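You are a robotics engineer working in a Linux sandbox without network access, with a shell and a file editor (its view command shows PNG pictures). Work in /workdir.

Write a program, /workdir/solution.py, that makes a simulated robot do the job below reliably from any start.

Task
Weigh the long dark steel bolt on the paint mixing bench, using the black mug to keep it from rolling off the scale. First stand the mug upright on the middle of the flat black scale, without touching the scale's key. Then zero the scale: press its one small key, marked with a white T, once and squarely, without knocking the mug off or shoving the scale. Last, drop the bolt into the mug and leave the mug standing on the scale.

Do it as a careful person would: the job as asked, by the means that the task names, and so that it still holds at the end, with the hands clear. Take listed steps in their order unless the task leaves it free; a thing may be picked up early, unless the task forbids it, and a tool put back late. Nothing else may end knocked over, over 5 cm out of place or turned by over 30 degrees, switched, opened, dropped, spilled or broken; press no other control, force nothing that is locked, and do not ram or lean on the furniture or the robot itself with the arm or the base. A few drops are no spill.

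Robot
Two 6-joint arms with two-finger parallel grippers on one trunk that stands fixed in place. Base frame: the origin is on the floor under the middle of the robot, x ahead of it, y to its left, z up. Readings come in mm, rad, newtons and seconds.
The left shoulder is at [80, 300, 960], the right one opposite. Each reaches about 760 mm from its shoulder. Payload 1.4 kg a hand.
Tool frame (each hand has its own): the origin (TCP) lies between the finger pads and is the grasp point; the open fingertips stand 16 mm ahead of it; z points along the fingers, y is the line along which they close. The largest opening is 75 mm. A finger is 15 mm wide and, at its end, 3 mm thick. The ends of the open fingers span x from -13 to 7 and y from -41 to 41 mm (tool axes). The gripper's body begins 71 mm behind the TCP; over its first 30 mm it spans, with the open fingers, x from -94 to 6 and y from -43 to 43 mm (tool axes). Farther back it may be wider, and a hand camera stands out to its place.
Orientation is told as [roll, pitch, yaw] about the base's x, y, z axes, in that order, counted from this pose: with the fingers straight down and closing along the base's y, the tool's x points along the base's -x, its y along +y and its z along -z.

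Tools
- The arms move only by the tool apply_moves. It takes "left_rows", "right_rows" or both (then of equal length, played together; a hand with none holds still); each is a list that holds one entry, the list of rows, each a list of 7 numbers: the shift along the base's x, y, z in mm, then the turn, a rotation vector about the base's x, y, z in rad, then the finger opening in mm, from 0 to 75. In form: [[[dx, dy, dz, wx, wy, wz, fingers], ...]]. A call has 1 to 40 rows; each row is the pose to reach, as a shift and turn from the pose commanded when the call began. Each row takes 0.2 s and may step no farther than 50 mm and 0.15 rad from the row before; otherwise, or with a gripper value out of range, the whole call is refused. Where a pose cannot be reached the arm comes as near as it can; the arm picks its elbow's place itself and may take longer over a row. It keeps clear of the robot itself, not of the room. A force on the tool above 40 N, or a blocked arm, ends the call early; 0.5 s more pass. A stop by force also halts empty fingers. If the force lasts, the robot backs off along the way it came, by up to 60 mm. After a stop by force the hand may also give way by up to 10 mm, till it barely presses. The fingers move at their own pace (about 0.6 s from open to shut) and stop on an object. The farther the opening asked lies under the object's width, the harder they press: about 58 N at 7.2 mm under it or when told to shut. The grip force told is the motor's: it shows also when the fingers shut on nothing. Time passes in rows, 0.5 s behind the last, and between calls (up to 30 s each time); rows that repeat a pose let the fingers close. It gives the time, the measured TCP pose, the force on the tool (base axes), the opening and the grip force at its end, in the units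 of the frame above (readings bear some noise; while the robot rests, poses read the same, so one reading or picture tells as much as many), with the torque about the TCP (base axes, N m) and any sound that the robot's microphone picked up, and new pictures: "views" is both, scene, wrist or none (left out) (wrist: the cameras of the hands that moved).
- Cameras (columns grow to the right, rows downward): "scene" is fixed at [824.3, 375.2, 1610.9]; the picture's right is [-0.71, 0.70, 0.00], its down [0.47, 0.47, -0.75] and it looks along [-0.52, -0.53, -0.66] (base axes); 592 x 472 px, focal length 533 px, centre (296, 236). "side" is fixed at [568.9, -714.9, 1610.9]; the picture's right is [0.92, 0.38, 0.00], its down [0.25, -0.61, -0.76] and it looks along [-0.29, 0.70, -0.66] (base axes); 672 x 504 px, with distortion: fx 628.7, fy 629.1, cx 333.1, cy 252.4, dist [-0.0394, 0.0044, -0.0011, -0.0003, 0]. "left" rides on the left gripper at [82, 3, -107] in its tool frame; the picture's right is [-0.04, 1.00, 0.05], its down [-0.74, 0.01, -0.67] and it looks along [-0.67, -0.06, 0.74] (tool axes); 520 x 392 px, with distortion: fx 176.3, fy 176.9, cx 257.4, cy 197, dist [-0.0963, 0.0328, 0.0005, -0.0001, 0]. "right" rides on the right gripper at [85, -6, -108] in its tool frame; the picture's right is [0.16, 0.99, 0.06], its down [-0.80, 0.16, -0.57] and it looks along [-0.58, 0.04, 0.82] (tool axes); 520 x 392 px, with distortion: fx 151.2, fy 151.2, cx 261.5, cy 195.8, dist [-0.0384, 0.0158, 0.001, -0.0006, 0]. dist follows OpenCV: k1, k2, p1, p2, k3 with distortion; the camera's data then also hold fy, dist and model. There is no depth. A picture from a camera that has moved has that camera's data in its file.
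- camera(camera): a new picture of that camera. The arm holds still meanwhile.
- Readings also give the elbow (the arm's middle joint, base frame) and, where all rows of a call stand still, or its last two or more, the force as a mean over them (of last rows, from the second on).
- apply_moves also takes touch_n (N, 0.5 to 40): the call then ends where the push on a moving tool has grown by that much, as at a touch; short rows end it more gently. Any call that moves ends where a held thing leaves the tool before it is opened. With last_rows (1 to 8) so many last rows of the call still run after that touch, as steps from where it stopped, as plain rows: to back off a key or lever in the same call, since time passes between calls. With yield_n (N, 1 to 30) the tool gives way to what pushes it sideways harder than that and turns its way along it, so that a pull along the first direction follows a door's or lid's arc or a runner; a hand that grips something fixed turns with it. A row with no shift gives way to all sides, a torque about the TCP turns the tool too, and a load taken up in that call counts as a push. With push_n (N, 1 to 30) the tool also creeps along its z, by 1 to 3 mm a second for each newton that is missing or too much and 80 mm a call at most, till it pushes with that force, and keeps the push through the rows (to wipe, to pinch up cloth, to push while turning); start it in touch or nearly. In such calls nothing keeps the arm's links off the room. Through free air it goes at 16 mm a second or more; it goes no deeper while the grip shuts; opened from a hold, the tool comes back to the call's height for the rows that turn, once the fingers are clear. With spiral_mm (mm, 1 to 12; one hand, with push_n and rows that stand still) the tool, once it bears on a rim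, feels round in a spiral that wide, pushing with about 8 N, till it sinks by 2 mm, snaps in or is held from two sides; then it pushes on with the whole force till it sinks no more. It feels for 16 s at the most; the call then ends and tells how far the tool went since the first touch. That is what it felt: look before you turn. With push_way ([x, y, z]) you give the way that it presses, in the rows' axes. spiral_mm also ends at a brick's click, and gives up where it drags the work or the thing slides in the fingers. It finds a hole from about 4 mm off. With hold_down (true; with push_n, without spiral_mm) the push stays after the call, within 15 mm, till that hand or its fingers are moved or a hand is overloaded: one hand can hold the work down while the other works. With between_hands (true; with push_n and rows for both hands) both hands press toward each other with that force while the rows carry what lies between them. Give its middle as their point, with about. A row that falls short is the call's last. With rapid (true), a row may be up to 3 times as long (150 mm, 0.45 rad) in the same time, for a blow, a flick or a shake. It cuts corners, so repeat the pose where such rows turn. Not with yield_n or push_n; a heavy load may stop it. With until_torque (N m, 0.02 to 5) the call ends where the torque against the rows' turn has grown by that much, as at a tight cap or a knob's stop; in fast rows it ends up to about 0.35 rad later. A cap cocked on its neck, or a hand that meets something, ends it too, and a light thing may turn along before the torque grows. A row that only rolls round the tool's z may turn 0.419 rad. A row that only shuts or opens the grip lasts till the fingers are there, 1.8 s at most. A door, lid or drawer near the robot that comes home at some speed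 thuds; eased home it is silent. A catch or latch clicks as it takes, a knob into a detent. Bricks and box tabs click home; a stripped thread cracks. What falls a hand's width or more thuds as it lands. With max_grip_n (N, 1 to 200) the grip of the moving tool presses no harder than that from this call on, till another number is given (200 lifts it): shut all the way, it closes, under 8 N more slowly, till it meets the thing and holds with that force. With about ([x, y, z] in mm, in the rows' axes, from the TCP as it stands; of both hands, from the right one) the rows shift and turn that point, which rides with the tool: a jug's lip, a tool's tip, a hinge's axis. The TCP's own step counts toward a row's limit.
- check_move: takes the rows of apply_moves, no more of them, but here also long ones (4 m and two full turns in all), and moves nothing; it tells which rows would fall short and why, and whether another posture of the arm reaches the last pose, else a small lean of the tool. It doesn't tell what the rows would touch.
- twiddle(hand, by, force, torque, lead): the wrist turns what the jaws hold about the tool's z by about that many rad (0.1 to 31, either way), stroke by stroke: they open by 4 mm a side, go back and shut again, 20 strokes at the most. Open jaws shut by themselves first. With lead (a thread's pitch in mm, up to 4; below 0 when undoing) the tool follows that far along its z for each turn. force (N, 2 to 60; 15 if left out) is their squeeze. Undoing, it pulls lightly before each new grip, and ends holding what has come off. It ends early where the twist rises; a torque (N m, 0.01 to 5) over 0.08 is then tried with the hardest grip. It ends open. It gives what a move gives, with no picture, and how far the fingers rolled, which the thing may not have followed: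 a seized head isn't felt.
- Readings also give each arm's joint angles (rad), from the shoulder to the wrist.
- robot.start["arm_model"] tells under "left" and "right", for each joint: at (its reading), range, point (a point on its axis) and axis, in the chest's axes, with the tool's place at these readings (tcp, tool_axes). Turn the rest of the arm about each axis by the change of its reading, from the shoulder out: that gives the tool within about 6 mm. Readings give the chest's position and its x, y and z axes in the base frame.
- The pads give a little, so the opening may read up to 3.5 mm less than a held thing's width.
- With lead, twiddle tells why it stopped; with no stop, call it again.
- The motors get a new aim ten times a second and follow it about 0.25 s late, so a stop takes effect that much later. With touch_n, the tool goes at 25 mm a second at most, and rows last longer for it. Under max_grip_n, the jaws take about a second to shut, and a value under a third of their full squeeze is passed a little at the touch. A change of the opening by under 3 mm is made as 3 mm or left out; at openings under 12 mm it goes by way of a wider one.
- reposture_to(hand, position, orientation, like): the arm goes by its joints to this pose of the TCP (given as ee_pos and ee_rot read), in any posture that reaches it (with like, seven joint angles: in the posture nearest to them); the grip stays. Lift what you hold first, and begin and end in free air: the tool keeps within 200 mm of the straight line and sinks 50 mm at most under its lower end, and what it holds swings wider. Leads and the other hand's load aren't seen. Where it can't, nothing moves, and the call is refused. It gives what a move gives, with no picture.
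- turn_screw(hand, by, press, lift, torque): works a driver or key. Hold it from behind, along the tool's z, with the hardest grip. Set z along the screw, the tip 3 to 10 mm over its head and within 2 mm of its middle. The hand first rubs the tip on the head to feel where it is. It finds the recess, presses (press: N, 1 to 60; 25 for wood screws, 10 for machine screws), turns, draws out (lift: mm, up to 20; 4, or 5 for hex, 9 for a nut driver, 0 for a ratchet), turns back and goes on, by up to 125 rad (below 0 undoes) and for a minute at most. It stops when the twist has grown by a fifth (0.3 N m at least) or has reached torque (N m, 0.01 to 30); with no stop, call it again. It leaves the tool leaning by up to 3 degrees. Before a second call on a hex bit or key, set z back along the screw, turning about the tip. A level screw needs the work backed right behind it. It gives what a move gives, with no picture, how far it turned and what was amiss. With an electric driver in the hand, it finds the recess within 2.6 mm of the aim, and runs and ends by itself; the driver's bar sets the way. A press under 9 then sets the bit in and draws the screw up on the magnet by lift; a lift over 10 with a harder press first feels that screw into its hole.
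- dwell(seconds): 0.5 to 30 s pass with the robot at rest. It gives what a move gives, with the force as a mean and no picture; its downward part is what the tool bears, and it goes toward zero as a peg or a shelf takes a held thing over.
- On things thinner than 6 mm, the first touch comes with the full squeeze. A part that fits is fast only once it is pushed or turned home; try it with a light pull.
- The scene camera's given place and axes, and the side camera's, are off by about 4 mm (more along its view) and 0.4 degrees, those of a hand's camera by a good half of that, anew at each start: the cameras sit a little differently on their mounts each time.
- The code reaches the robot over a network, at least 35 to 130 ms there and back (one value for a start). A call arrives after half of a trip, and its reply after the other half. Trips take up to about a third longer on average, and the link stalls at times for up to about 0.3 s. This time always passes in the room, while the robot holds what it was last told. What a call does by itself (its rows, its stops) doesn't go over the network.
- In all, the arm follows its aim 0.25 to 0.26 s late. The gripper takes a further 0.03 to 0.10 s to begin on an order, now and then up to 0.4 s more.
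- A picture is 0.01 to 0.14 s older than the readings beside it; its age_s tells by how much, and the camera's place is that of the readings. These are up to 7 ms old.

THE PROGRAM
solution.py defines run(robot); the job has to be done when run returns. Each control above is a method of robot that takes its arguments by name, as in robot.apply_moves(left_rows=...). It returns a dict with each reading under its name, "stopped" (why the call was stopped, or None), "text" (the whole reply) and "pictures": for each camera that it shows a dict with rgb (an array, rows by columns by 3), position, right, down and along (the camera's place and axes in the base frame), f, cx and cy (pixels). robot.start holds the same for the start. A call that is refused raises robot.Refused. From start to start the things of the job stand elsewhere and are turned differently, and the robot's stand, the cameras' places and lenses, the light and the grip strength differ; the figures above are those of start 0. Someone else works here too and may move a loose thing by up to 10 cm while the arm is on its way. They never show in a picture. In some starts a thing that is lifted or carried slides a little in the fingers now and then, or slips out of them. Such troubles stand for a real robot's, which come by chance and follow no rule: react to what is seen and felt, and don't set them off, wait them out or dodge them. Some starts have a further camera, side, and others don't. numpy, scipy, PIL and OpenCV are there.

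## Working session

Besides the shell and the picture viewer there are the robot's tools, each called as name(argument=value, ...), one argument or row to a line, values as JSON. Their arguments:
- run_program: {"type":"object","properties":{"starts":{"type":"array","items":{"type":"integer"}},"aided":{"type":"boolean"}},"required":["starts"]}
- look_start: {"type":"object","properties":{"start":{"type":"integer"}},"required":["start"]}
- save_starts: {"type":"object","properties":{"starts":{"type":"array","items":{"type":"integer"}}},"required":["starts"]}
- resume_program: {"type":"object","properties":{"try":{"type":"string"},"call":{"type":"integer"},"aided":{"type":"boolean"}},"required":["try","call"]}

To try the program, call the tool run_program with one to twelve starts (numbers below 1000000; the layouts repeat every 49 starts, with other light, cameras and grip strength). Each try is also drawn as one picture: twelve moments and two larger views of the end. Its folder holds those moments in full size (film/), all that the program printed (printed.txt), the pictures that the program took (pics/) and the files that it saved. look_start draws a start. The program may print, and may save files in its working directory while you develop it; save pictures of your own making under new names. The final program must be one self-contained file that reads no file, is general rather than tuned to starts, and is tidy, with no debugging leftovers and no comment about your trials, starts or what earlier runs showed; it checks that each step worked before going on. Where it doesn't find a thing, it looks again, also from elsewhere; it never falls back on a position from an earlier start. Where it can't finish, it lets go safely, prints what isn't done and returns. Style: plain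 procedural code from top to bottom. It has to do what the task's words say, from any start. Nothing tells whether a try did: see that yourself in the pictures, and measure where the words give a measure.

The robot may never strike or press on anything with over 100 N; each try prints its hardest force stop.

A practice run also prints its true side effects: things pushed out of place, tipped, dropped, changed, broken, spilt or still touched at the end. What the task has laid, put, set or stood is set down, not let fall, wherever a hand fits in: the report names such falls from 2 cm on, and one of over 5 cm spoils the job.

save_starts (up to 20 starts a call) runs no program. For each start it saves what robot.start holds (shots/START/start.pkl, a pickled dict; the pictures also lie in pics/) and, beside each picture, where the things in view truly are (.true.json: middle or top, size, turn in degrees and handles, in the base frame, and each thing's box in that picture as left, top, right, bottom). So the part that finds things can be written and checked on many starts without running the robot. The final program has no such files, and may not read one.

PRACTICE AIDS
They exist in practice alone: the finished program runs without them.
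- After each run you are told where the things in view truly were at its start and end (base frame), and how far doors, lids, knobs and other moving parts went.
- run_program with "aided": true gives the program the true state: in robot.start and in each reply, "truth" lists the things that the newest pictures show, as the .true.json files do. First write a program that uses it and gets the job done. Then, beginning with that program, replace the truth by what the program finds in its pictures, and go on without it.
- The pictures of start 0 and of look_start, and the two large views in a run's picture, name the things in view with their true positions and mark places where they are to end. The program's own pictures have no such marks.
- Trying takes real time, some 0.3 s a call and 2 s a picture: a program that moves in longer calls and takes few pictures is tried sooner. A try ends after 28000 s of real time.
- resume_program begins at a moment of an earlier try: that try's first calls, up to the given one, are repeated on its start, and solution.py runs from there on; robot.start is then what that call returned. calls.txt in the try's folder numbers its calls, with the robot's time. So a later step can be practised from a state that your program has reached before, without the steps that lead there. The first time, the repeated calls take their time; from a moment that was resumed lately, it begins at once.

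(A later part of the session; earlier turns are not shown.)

```bash
cd /workdir && sed -n 940,1460p solution.py
```

```text
    plans = []
    for flip, pitch, along in itertools.product((0, np.pi), np.arange(-15, 41, 5) * DEG, range(-16, 14, 4)):
        tool = bolt_grasp(bolt, flip, pitch, 0.0, along)
        held = to_local(tool, bolt[0]), tool[1].T @ bolt[1]
        head = to_world(held, bolt_parts()[1] * [0.8, 0.8, 1])
        if np.maximum(np.interp(head[:, 2], FINGER_Z, FINGER_FRONT) - head[:, 0], head[:, 0] - FINGER_REAR).min() < 5:
            continue
        positions, rotations = bolt_grasp(bolt, flip, pitch + 0 * leans, leans, along + 0 * leans)
        body_height = positions[:, 2] + (rotations[:, 2] @ body.T).min(1) - (bolt[0][2] - BOLT_REST_HEIGHT)
        bite = (BOLT_REST_HEIGHT + along * np.sin(BOLT_REST_SLOPE) - 10 * np.abs(np.sin(leans))) / np.cos(leans)
        from_edge = abs(beyond_edge(job.scale, to_world(bolt, along * Z)))
        cost = (plan_release(job, hand, held)[1] + reach_cost(job, hand, positions, rotations, 40)
                + clash_cost(positions, rotations, BOLT_OPENING, obstacles) + 0.1 * np.maximum(28 - body_height, 0) ** 2
                + 0.04 * (leans / DEG) ** 2 + 12 * np.maximum(5 - bite, 0) ** 2 + 2 * max(30 - from_edge, 0))
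        plans.append((cost.min(), (flip, pitch, leans[cost.argmin()], along)))
    return min(plans)


# ---------------------------------------------------------------- finding things

def fixed_views(job):
    for camera in job.fixed:
        yield look(job, camera)


def all_views(job):
    """Pictures of the bench from more and more places: fixed cameras, with the arms elsewhere, and the hands."""
    for outward in (PARKING, 10 * DEG, -20 * DEG):
        park_both(job, outward)
        yield from fixed_views(job)
    park_both(job)
    for hand, side in SIDES.items():
        for x, y in ((480, 40), (640, 40), (640, 280), (480, 280), (480, 420)):
            yield lookout(job, hand, np.array([x, side * y, BENCH_Z]))
        park(job, hand)


def first_found(job, views, search):
    return next((found for found in (search(job, view) for view in views) if found is not None), None)


def find(job, name, search):
    pose = first_found(job, all_views(job), search)
    if pose is None:
        raise Trouble(f"the {name} is not to be seen")
    return pose


def scale_in(job, view):
    """The scale in a picture, or None. Where it lies in a new place, that place is noted."""
    if view["name"] in SIDES:
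        spread, reaches, tolerance = (6, 6, 5, 0.015, 0.015, 0.025), (26, 16, 10, 6, 4, 2), POSTURE_ERROR
    else:
        spread, reaches, tolerance = (5, 5, 0.1, 1e-3, 1e-3, 0.02), (6, 5, 4, 2), 9
    seen = None
    if job.scale is not None:
        poses = [fit_outline(view, scale_outline, job.scale, spread, reaches[skip:]) for skip in (0, 2)]
        seen = best_of([(support(view, scale_outline, pose)[0], pose) for pose in poses], 0.64)
    seen = seen or search_scale(view, job.scale)
    if seen is not None and (job.scale is None or not alike(seen, job.scale, tolerance, 10 * DEG)):
        job.scale = np.r_[seen[0][:2], BENCH_Z + SCALE_HEIGHT], turn(heading(seen[1][:, 0]) * Z)
    return seen


def calibrate(job, hand):
    """Measure how a hand truly lies against its readings, from its picture of the scale."""
    for back in (150, 190, 120, 230, 150):
        scale = job.scale
        seen = search_scale(lookout(job, hand, scale[0], back))
        tool = tool_pose(job, hand)
        park(job, hand)
        first_found(job, fixed_views(job), scale_in)
        if seen is not None and job.scale is scale and alike(seen, scale, 70, 15 * DEG):
            wrist, fix = to_world(tool, WRIST), scale[1] @ seen[1].T
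            job.tilt[hand] = tool[1].T @ fix @ tool[1]
            job.shift[hand] = scale[0] - (wrist + fix @ (seen[0] - wrist))
            return
    raise Trouble(f"the {hand} hand's camera does not see the scale")


def survey(job):
    """Find the scale, and make all cameras and both hands agree on its place."""
    find(job, "scale", scale_in)
    for view in fixed_views(job):
        seen = search_scale(view)
        if seen is not None and alike(seen, job.scale, 60, 5 * DEG):
            job.shift[view["name"]] = job.scale[0] - seen[0]
    for hand in SIDES:
        calibrate(job, hand)


def note_mug(job, view, rim):
    """Note an upright mug's pose, turned to where the pictures of it at this place show its handle."""
    if job.mug is None or level_distance(rim, job.mug[0]) > 25:
        job.handle_votes *= 0.25
    job.handle_votes += handle_evidence(view, (rim, np.eye(3)))
    smooth = gaussian_filter1d(job.handle_votes, 1.6, mode="wrap")
    job.mug = rim, turn(np.argmax(smooth) * 5 * DEG * Z)
    return job.mug


def mug_in(job, view):
    """The mug, standing close to where it was or anywhere on the bench or the scale, or None."""
    def followed(tilt):
        if job.mug is None or view["name"] not in SIDES:
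            return []
        poses = [fit_outline(view, mug_outline, job.mug, (8, 8, 6, tilt, tilt, 1e-4), reaches)
                 for reaches in ((20, 12, 7, 4, 2), (7, 4, 2))]
        return [(rate_mug(view, pose, 0.12) - tilt / 2, pose) for pose in poses if abs(pose[0][2] - job.mug[0][2]) < 22]

    fits = followed(0.015)
    if best_of(fits, 0.7) is None:
        fits += followed(0.15)
        for raised_by in (0, SCALE_HEIGHT):
            pose = search_mug(view, BENCH_Z + raised_by)
            if pose is not None and over_scale(job, pose[0]) == bool(raised_by):
                fits.append((rate_mug(view, pose), pose))
    seen = best_of(fits, 0.47)
    return seen and note_mug(job, view, seen[0])


def over_scale(job, point):
    return bool(beyond_edge(job.scale, point) < 0)


def bolt_in(job, view, near=None, radius=0.0):
    """The bolt, lying free on the bench, or None."""
    seen = search_bolt(without(view, scale_parts(job.scale) + mug_parts(job.mug)), near, radius)
    return seen if seen and to_local(job.scale, seen[0])[0] > -BENCH_FRONT else None


def confirmed_bolt(job, view):
    """The bolt in a picture, if it also shows there from another viewpoint; else None."""
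    seen = bolt_in(job, view)
    if seen is None:
        return None
    hand = "left" if seen[0][1] > 0 else "right"
    others = itertools.chain((look(job, camera) for camera in job.fixed if camera != view["name"]),
                             (lookout(job, hand, seen[0], back) for back in (30, 100, -20)))
    again = first_found(job, others, lambda job, other: bolt_in(job, other, seen[0], 20))
    park_both(job)
    return again


def moved_bolt(job, before, was):
    """The bolt, wherever the fixed cameras show it anew since the pictures in which it lay at was; or None."""
    display = to_world(job.scale, DISPLAY + rounded_rectangle(DISPLAY_HALF, 0, 2)[0])
    hidden = [display, to_world(was, np.vstack(bolt_parts())), *mug_parts(job.mug)]
    return search_changes([without(view, hidden, 3) for view in fixed_views(job)], before, job.scale)


def digits_in(job, view):
    view = without(view, mug_parts(job.mug)[:1])
    scale = scale_in(job, view)
    return scale and display_digits(view, scale)


def display_views(job, hand):
    yield look(job, hand)
    yield lookout(job, hand, job.scale[0])
    park(job, hand)
    yield from fixed_views(job)


def read_display(job, hand):
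    """Let the scale settle and count the digits that it shows; None if no camera can read them."""
    job.reading = job.robot.dwell(seconds=3)
    return first_found(job, display_views(job, hand), digits_in)


# ---------------------------------------------------------------- holding things

def is_holding(job, hand):
    return job.opening[hand] == 0 and width(job, hand) > 0.8


def in_hand(job, hand, pose):
    tool = tool_pose(job, hand)
    return to_local(tool, pose[0]), tool[1].T @ pose[1]


def carried(job, hand, held):
    tool = tool_pose(job, hand)
    return to_world(tool, held[0]), tool[1] @ held[1]


def let_go(job, hand, opening=MUG_OPENING):
    """Open the fingers and draw them up and back."""
    set_fingers(job, hand, opening)
    back = -tool_pose(job, hand)[1][:, 2] * [1, 1, 0]
    move_by(job, hand, 40 * Z + 12 * back)
    move_by(job, hand, 25 * Z + 25 * back)


# ---------------------------------------------------------------- the mug

def mug_at_fingers(job, hand, held):
    """The mug's pose in the hand as the hand's camera shows it, or None."""
    view = look(job, hand)
    poses = [fit_outline(view, mug_outline, carried(job, hand, held), (4, 4, 4, 0.05, 0.05, 1e-4), reaches)
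             for reaches in ((25, 14, 8, 4, 2), (8, 4, 2))]
    pose = best_of([(support(view, mug_outline, pose)[0], pose) for pose in poses], 0.45)
    return pose and in_hand(job, hand, pose)


def hover_over_mug(job, hand):
    """Bring the open fingers over the mug's wall, following the mug if it moves; gives the plan, or None."""
    for _ in range(4):
        planned = job.mug
        plan = plan_mug(job, hand)
        for back, up in ((25, 80), (5, 52)):
            position, rotation = rim_grasp(job.mug[0], plan.take_yaw, plan.pitch, plan.side)
            above = position + up * Z - back * bearing(plan.take_yaw)
            arrive(job, hand, mug_viewpoint(job, hand, above, rotation), 8)
            if mug_in(job, look(job, hand)) is None:
                return None
            moved = level_distance(job.mug[0], planned[0]) > 20
            if moved or angle_to_handle(job.mug, plan.take_yaw, plan.side) < 62 * DEG:
                lift(job, hand, 80 - up)
                break
        else:
            # In the gripping posture the readings are off in another way; the mug's seeming shift tells how.
            plan.drift = np.clip(job.mug[0] - planned[0], -12, 12)
            return plan
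    return None


def grip_mug(job, hand, plan):
    """Sink over the mug's wall and shut the fingers; gives the mug's pose in the hand, or None."""
    position, rotation = rim_grasp(job.mug[0], plan.take_yaw, plan.pitch, plan.side)
    move_to(job, hand, (position + 38 * Z, rotation), 60)
    if lower(job, hand, position) != "there" and tool_pose(job, hand)[0][2] > position[2] + 8:
        return None
    held = mug_at_fingers(job, hand, in_hand(job, hand, job.mug))
    if held is None or level_distance(carried(job, hand, held)[0], job.mug[0]) > 12:
        return None
    set_fingers(job, hand, 0)
    return held if is_holding(job, hand) and width(job, hand) < 20 else None


def carry_mug(job, hand, plan, held):
    """Carry the mug onto the scale from its side, clear of the key, and set it down; ends if it slips out."""
    def foot():
        return to_world(carried(job, hand, held), -MUG_HEIGHT * Z)

    def tool_for(place, up, yaw):
        rotation = hand_rotation(yaw, plan.pitch)
        return np.r_[place[:2], pan_height + up] - rotation @ to_world(held, -MUG_HEIGHT * Z), rotation

    def halfway():
        beside = to_world(job.scale, to_local(job.scale, foot())[1] / 2 * Y)
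        position, rotation = tool_for(beside, MUG_CLEARANCE, (plan.take_yaw + plan.put_yaw) / 2)
        too_far = max(20 - margin(job, hand, position, rotation), 0)
        return position - too_far * bearing(azimuth(hand, position)), rotation

    pan_height = foot()[2] + (0 if over_scale(job, foot()) else SCALE_HEIGHT)
    lift(job, hand, pan_height + MUG_CLEARANCE - foot()[2])
    for leg in range(6):
        if not is_holding(job, hand):
            return
        held = mug_at_fingers(job, hand, held) or held
        hidden = mug_parts(carried(job, hand, held))
        first_found(job, (without(view, hidden) for view in fixed_views(job)), scale_in)
        goal = to_world(job.scale, PAN)
        if leg > 0 and level_distance(foot(), goal) < 10:
            break
        lift(job, hand, pan_height + MUG_CLEARANCE - 4 - foot()[2])
        if not is_holding(job, hand):
            return
        move_to(job, hand, tool_for(goal, MUG_CLEARANCE, plan.put_yaw) if leg else halfway(), 100, keep_level=True)
    scale = scale_in(job, without(look(job, hand), mug_parts(carried(job, hand, held))))
    goal = to_world(scale, PAN) if scale else to_world(job.scale, PAN) + plan.drift
    move_to(job, hand, tool_for(goal, MUG_CLEARANCE - 3, plan.put_yaw), 60, keep_level=True)
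    if is_holding(job, hand):
        lower(job, hand, tool_for(goal, 0, plan.put_yaw)[0], 20)


def mug_is_centred(job, view, tolerance):
    """Whether the mug just seen in this picture stands on the middle of the scale."""
    if level_distance(job.mug[0], job.scale[0]) > 150:
        return False
    scale = scale_in(job, without(view, mug_parts(job.mug))) or job.scale
    goal, ray = to_world(scale, PAN + (MUG_HEIGHT + 3) * Z), job.mug[0] - view["eye"]
    return level_distance(job.mug[0] + ray * (goal - job.mug[0])[2] / ray[2], goal) < tolerance


def stand_mug_on_scale(job, tolerance=17.0):
    """Look where the mug stands and move it till it stands on the middle of the scale."""
    for attempt, back in enumerate((50, 50, 85) * 3):
        if job.mug is None:
            find(job, "mug", mug_in)
        hand = min(SIDES, key=lambda hand: plan_mug(job, hand).cost + 8 * SIDES[hand])
        job.opening[hand] = MUG_OPENING
        view = lookout(job, hand, job.mug[0], back)
        if mug_in(job, view) is None:
            job.mug = None
            continue
        if mug_is_centred(job, view, tolerance + attempt):
            return
        plan = hover_over_mug(job, hand)
        if plan is None:
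            continue
        held = grip_mug(job, hand, plan)
        if held is not None:
            carry_mug(job, hand, plan, held)
            rim, rotation = carried(job, hand, held)
            rim[2] = BENCH_Z + MUG_HEIGHT + SCALE_HEIGHT * over_scale(job, rim)
            turned = heading(rotation[:, 0]) - heading(job.mug[1][:, 0])
            job.handle_votes = np.roll(job.handle_votes, round(turned / (5 * DEG))) / 2
            job.mug = rim, turn(turned * Z) @ job.mug[1]
        let_go(job, hand)
    raise Trouble("the mug could not be carried to the scale's middle")


def keep_mug_on_scale(job):
    """Look at the mug again, and put it back if it has been moved."""
    stand_mug_on_scale(job, 30.0)


# ---------------------------------------------------------------- the key

def hover_over_key(job, hand, rotation):
    """Bring the shut fingertips over the key; gives the tool's position at the key, or None if something is amiss."""
    job.opening[hand] = 0
    scale = planned = job.scale
    # Pitched fingers touch with the rear edge of their tips.
    tip = rotation @ (FINGERTIP + min(-12 * rotation[2, 0], 3) * X)
    for go in (travel_above, arrive):
        go(job, hand, (to_world(scale, KEY) + 48 * Z - tip, rotation))
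        view = without(look(job, hand), mug_parts(job.mug)[:1])
        scale = scale_in(job, view) or scale
        if job.scale is not planned:
            return None
    key = search_key(view, to_world(scale, KEY))
    if key is None or display_digits(view, scale) == 1:
        return None
    move_to(job, hand, (key + 32 * Z - tip, rotation), 40)
    view = look(job, hand)
    closer = search_key(view, key)
    if closer is not None:
        key = view["eye"] + unit(closer - view["eye"]) * np.linalg.norm(key - view["eye"])
    return key - tip


def press_key(job, hand, at_key):
    """Push the key home in one even stroke, so that it cannot spring back on the way; tells whether it clicked."""
    clicked = lower(job, hand, at_key + 12 * Z) == "click"
    for stroke in (tool_pose(job, hand)[0][2] - at_key[2] + 12, 12):
        if not clicked:
            move_by(job, hand, -stroke * Z, 18)
            clicked = heard_click(job)
    lift(job, hand, 35)
    return clicked


def zero_scale(job):
    """Press the key once; it is tried again only if it neither clicked nor zeroed the display."""
    for _ in range(4):
        plans = {hand: plan_press(job, hand) for hand in SIDES}
        hand = min(SIDES, key=lambda hand: plans[hand][0] + 2 * SIDES[hand])
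        at_key = hover_over_key(job, hand, plans[hand][1])
        if at_key is not None:
            clicked = press_key(job, hand, at_key)
            for _ in range(3):
                digits = read_display(job, hand)
                if digits == 1 or (clicked and digits is None):
                    return
            if clicked:
                raise Trouble("the key clicked, but the display did not go to zero")
        keep_mug_on_scale(job)
    raise Trouble("the key could not be pressed")


# ---------------------------------------------------------------- the bolt

def hover_over_bolt(job, hand, bolt, grasp):
    """Bring the open fingers over the bolt; gives its pose as last seen, and whether it still lies as planned."""
    planned = bolt
    for go, up in ((travel_above, 50), (arrive, 50), (arrive, 27)):
        go(job, hand, bolt_grasp(bolt, *grasp, up))
        view = look(job, hand)
        seen = bolt_in(job, view, bolt[0], 80)
        if seen is None:
            continue
        # From so low, the picture tells the direction to the bolt much better than its distance.
        ray = unit(seen[0] - view["eye"])
        position = seen[0] + ray * np.clip((bolt[0] - seen[0]) @ ray, 7 / ray[2], -7 / ray[2])
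        turned = wrapped(2 * (heading(seen[1][:, 2]) - heading(bolt[1][:, 2]))) / 2
        bolt = position, turn(turned * Z) @ bolt[1]
        if not alike(bolt, planned, POSTURE_ERROR, 20 * DEG):
            return seen, False
    return bolt, True


def sink_to_bolt(job, hand, bolt, grasp):
    """Sink till the fingertips touch the ground, further from the scale each time that one lands on its edge."""
    aside = finger_room(job.scale, bolt, grasp[3])
    (above, rotation), (position, _) = bolt_grasp(bolt, *grasp, 19 + 9 * aside.any()), bolt_grasp(bolt, *grasp)
    for shift in aside + np.outer(range(0, 13, 3), unit(aside)):
        lift(job, hand, above[2] - tool_pose(job, hand)[0][2])
        move_to(job, hand, (above + shift, rotation), 40)
        lower(job, hand, position + shift, 20)
        if not aside.any() or tool_pose(job, hand)[0][2] < position[2] + 11:
            return


def grip_bolt(job, hand, bolt, grasp):
    """Shut the fingers on the bolt and lift it; gives its pose in the hand, or None."""
    position, rotation = bolt_grasp(bolt, *grasp)
    sink_to_bolt(job, hand, bolt, grasp)
    # A leaning hand stands on one fingertip and sinks further as the fingers come together.
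    set_fingers(job, hand, 2 * SHANK_RADIUS + 3)
    move_by(job, hand, -25 * abs(rotation[2, 1]) * Z, 12)
    set_fingers(job, hand, 0)
    if not 4 < width(job, hand) < 23:
        set_fingers(job, hand, BOLT_OPENING)
    lift(job, hand, 25)
    return (to_local((position, rotation), bolt[0]), rotation.T @ bolt[1]) if is_holding(job, hand) else None


def drop_bolt(job, hand, held):
    """Reach into the mug with the bolt and open the fingers; tells whether it was let go in there."""
    for _ in range(4):
        planned = job.mug
        for go, back, up in ((travel, 30, 35), (arrive, 0, 18)):
            (position, rotation), _ = plan_release(job, hand, held)
            lowest = to_world((position, rotation), to_world(held, np.vstack(bolt_parts())))[:, 2].min()
            above = position + (job.mug[0][2] + up - lowest) * Z
            go(job, hand, mug_viewpoint(job, hand, above - back * bearing(azimuth(hand, position)), rotation))
            if not is_holding(job, hand):
                return False
            bolt = [to_world(carried(job, hand, held), part) for part in bolt_parts()]
            if mug_in(job, without(look(job, hand), bolt, 4)) is None:
                find(job, "mug", mug_in)
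                mug_in(job, lookout(job, hand, job.mug[0], 50))
                break
            if level_distance(job.mug[0], planned[0]) > 22:
                break
        else:
            (position, rotation), _ = plan_release(job, hand, held)
            arrive(job, hand, (np.r_[position[:2], above[2] - 5], rotation), 5, 40)
            lower(job, hand, position)
            if not is_holding(job, hand):
                return False
            if tool_pose(job, hand)[0][2] < above[2] - up - 15:
                let_go(job, hand, RELEASE_OPENING)
                return True
            lift(job, hand, 40)
    raise Trouble("the bolt could not be brought into the mug")


def fetch_bolt(job, bolt, obstacles):
    """Pick the bolt up with the hand that suits it best; gives that hand, and the bolt's pose in it or None."""
    hand = min(SIDES, key=lambda hand: plan_bolt(job, hand, bolt, obstacles)[0])
    job.opening[hand] = BOLT_OPENING
    bolt = bolt_in(job, lookout(job, hand, bolt[0], 30), bolt[0], 120) or bolt
    for _ in range(2):
        cost, grasp = plan_bolt(job, hand, bolt, obstacles)
        if cost > 110 and level_distance(bolt[0], job.mug[0]) < 120:
            raise Trouble("the bolt lies too close to the mug to be picked up")
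        bolt, as_planned = hover_over_bolt(job, hand, bolt, grasp)
        if as_planned:
            return hand, grip_bolt(job, hand, bolt, grasp)
    return hand, None


def put_bolt_in_mug(job):
    """Fetch the bolt, again if it slips out, till the display shows its weight and it is nowhere but in the mug."""
    bolt = first_place = find(job, "bolt", confirmed_bolt)
    before = list(fixed_views(job))
    cups = spray_cups(before + [lookout(job, "left", bolt[0] + 100 * Y, back) for back in (150, 0)])
    for _ in range(8):
        hand, held = fetch_bolt(job, bolt, np.vstack([cups, mug_columns(job.mug)]))
        digits = 1
        if held is not None:
            dropped = drop_bolt(job, hand, held)
            lookout(job, hand, job.scale[0])
            digits = read_display(job, hand)
            if dropped and digits != 1:
                return
        park_both(job)
        bolt = moved_bolt(job, before, first_place)
        if digits == 2 and (bolt is None or beyond_edge(job.scale, bolt[0]) > BOLT_HALF):
            return
        bolt = bolt or find(job, "bolt", confirmed_bolt)
    raise Trouble("the bolt could not be picked up and carried")


# ---------------------------------------------------------------- the job

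def clear_hands(job):
    """Set down whatever is still held, and take both hands away."""
    for hand in SIDES:
        if is_holding(job, hand):
            lower(job, hand, np.r_[tool_pose(job, hand)[0][:2], BENCH_Z])
            let_go(job, hand)
    with contextlib.suppress(Trouble, job.robot.Refused):
        park_both(job)


def run(robot):
    cameras = list(robot.start["pictures"])
    job = SimpleNamespace(robot=robot, reading=robot.start, scale=None, mug=None, handle_votes=np.zeros(72),
                          fixed=[camera for camera in cameras if camera not in SIDES], parked={},
                          shift={camera: np.zeros(3) for camera in cameras},
                          tilt={hand: np.eye(3) for hand in SIDES}, opening={hand: MUG_OPENING for hand in SIDES})
    steps = [(survey, "find the scale"),
             (stand_mug_on_scale, "stand the mug on the scale"),
             (zero_scale, "zero the scale"),
             (put_bolt_in_mug, "drop the bolt into the mug"),
             (keep_mug_on_scale, "see that the mug still stands on the scale")]
    try:
        while steps:
            steps[0][0](job)
            steps.pop(0)
        print("Done: the bolt is in the mug on the zeroed scale.")
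    except (Trouble, robot.Refused) as trouble:
        print(f"Not done: {'; '.join(name for _, name in steps)}. Reason: {trouble}.")
    clear_hands(job)
```

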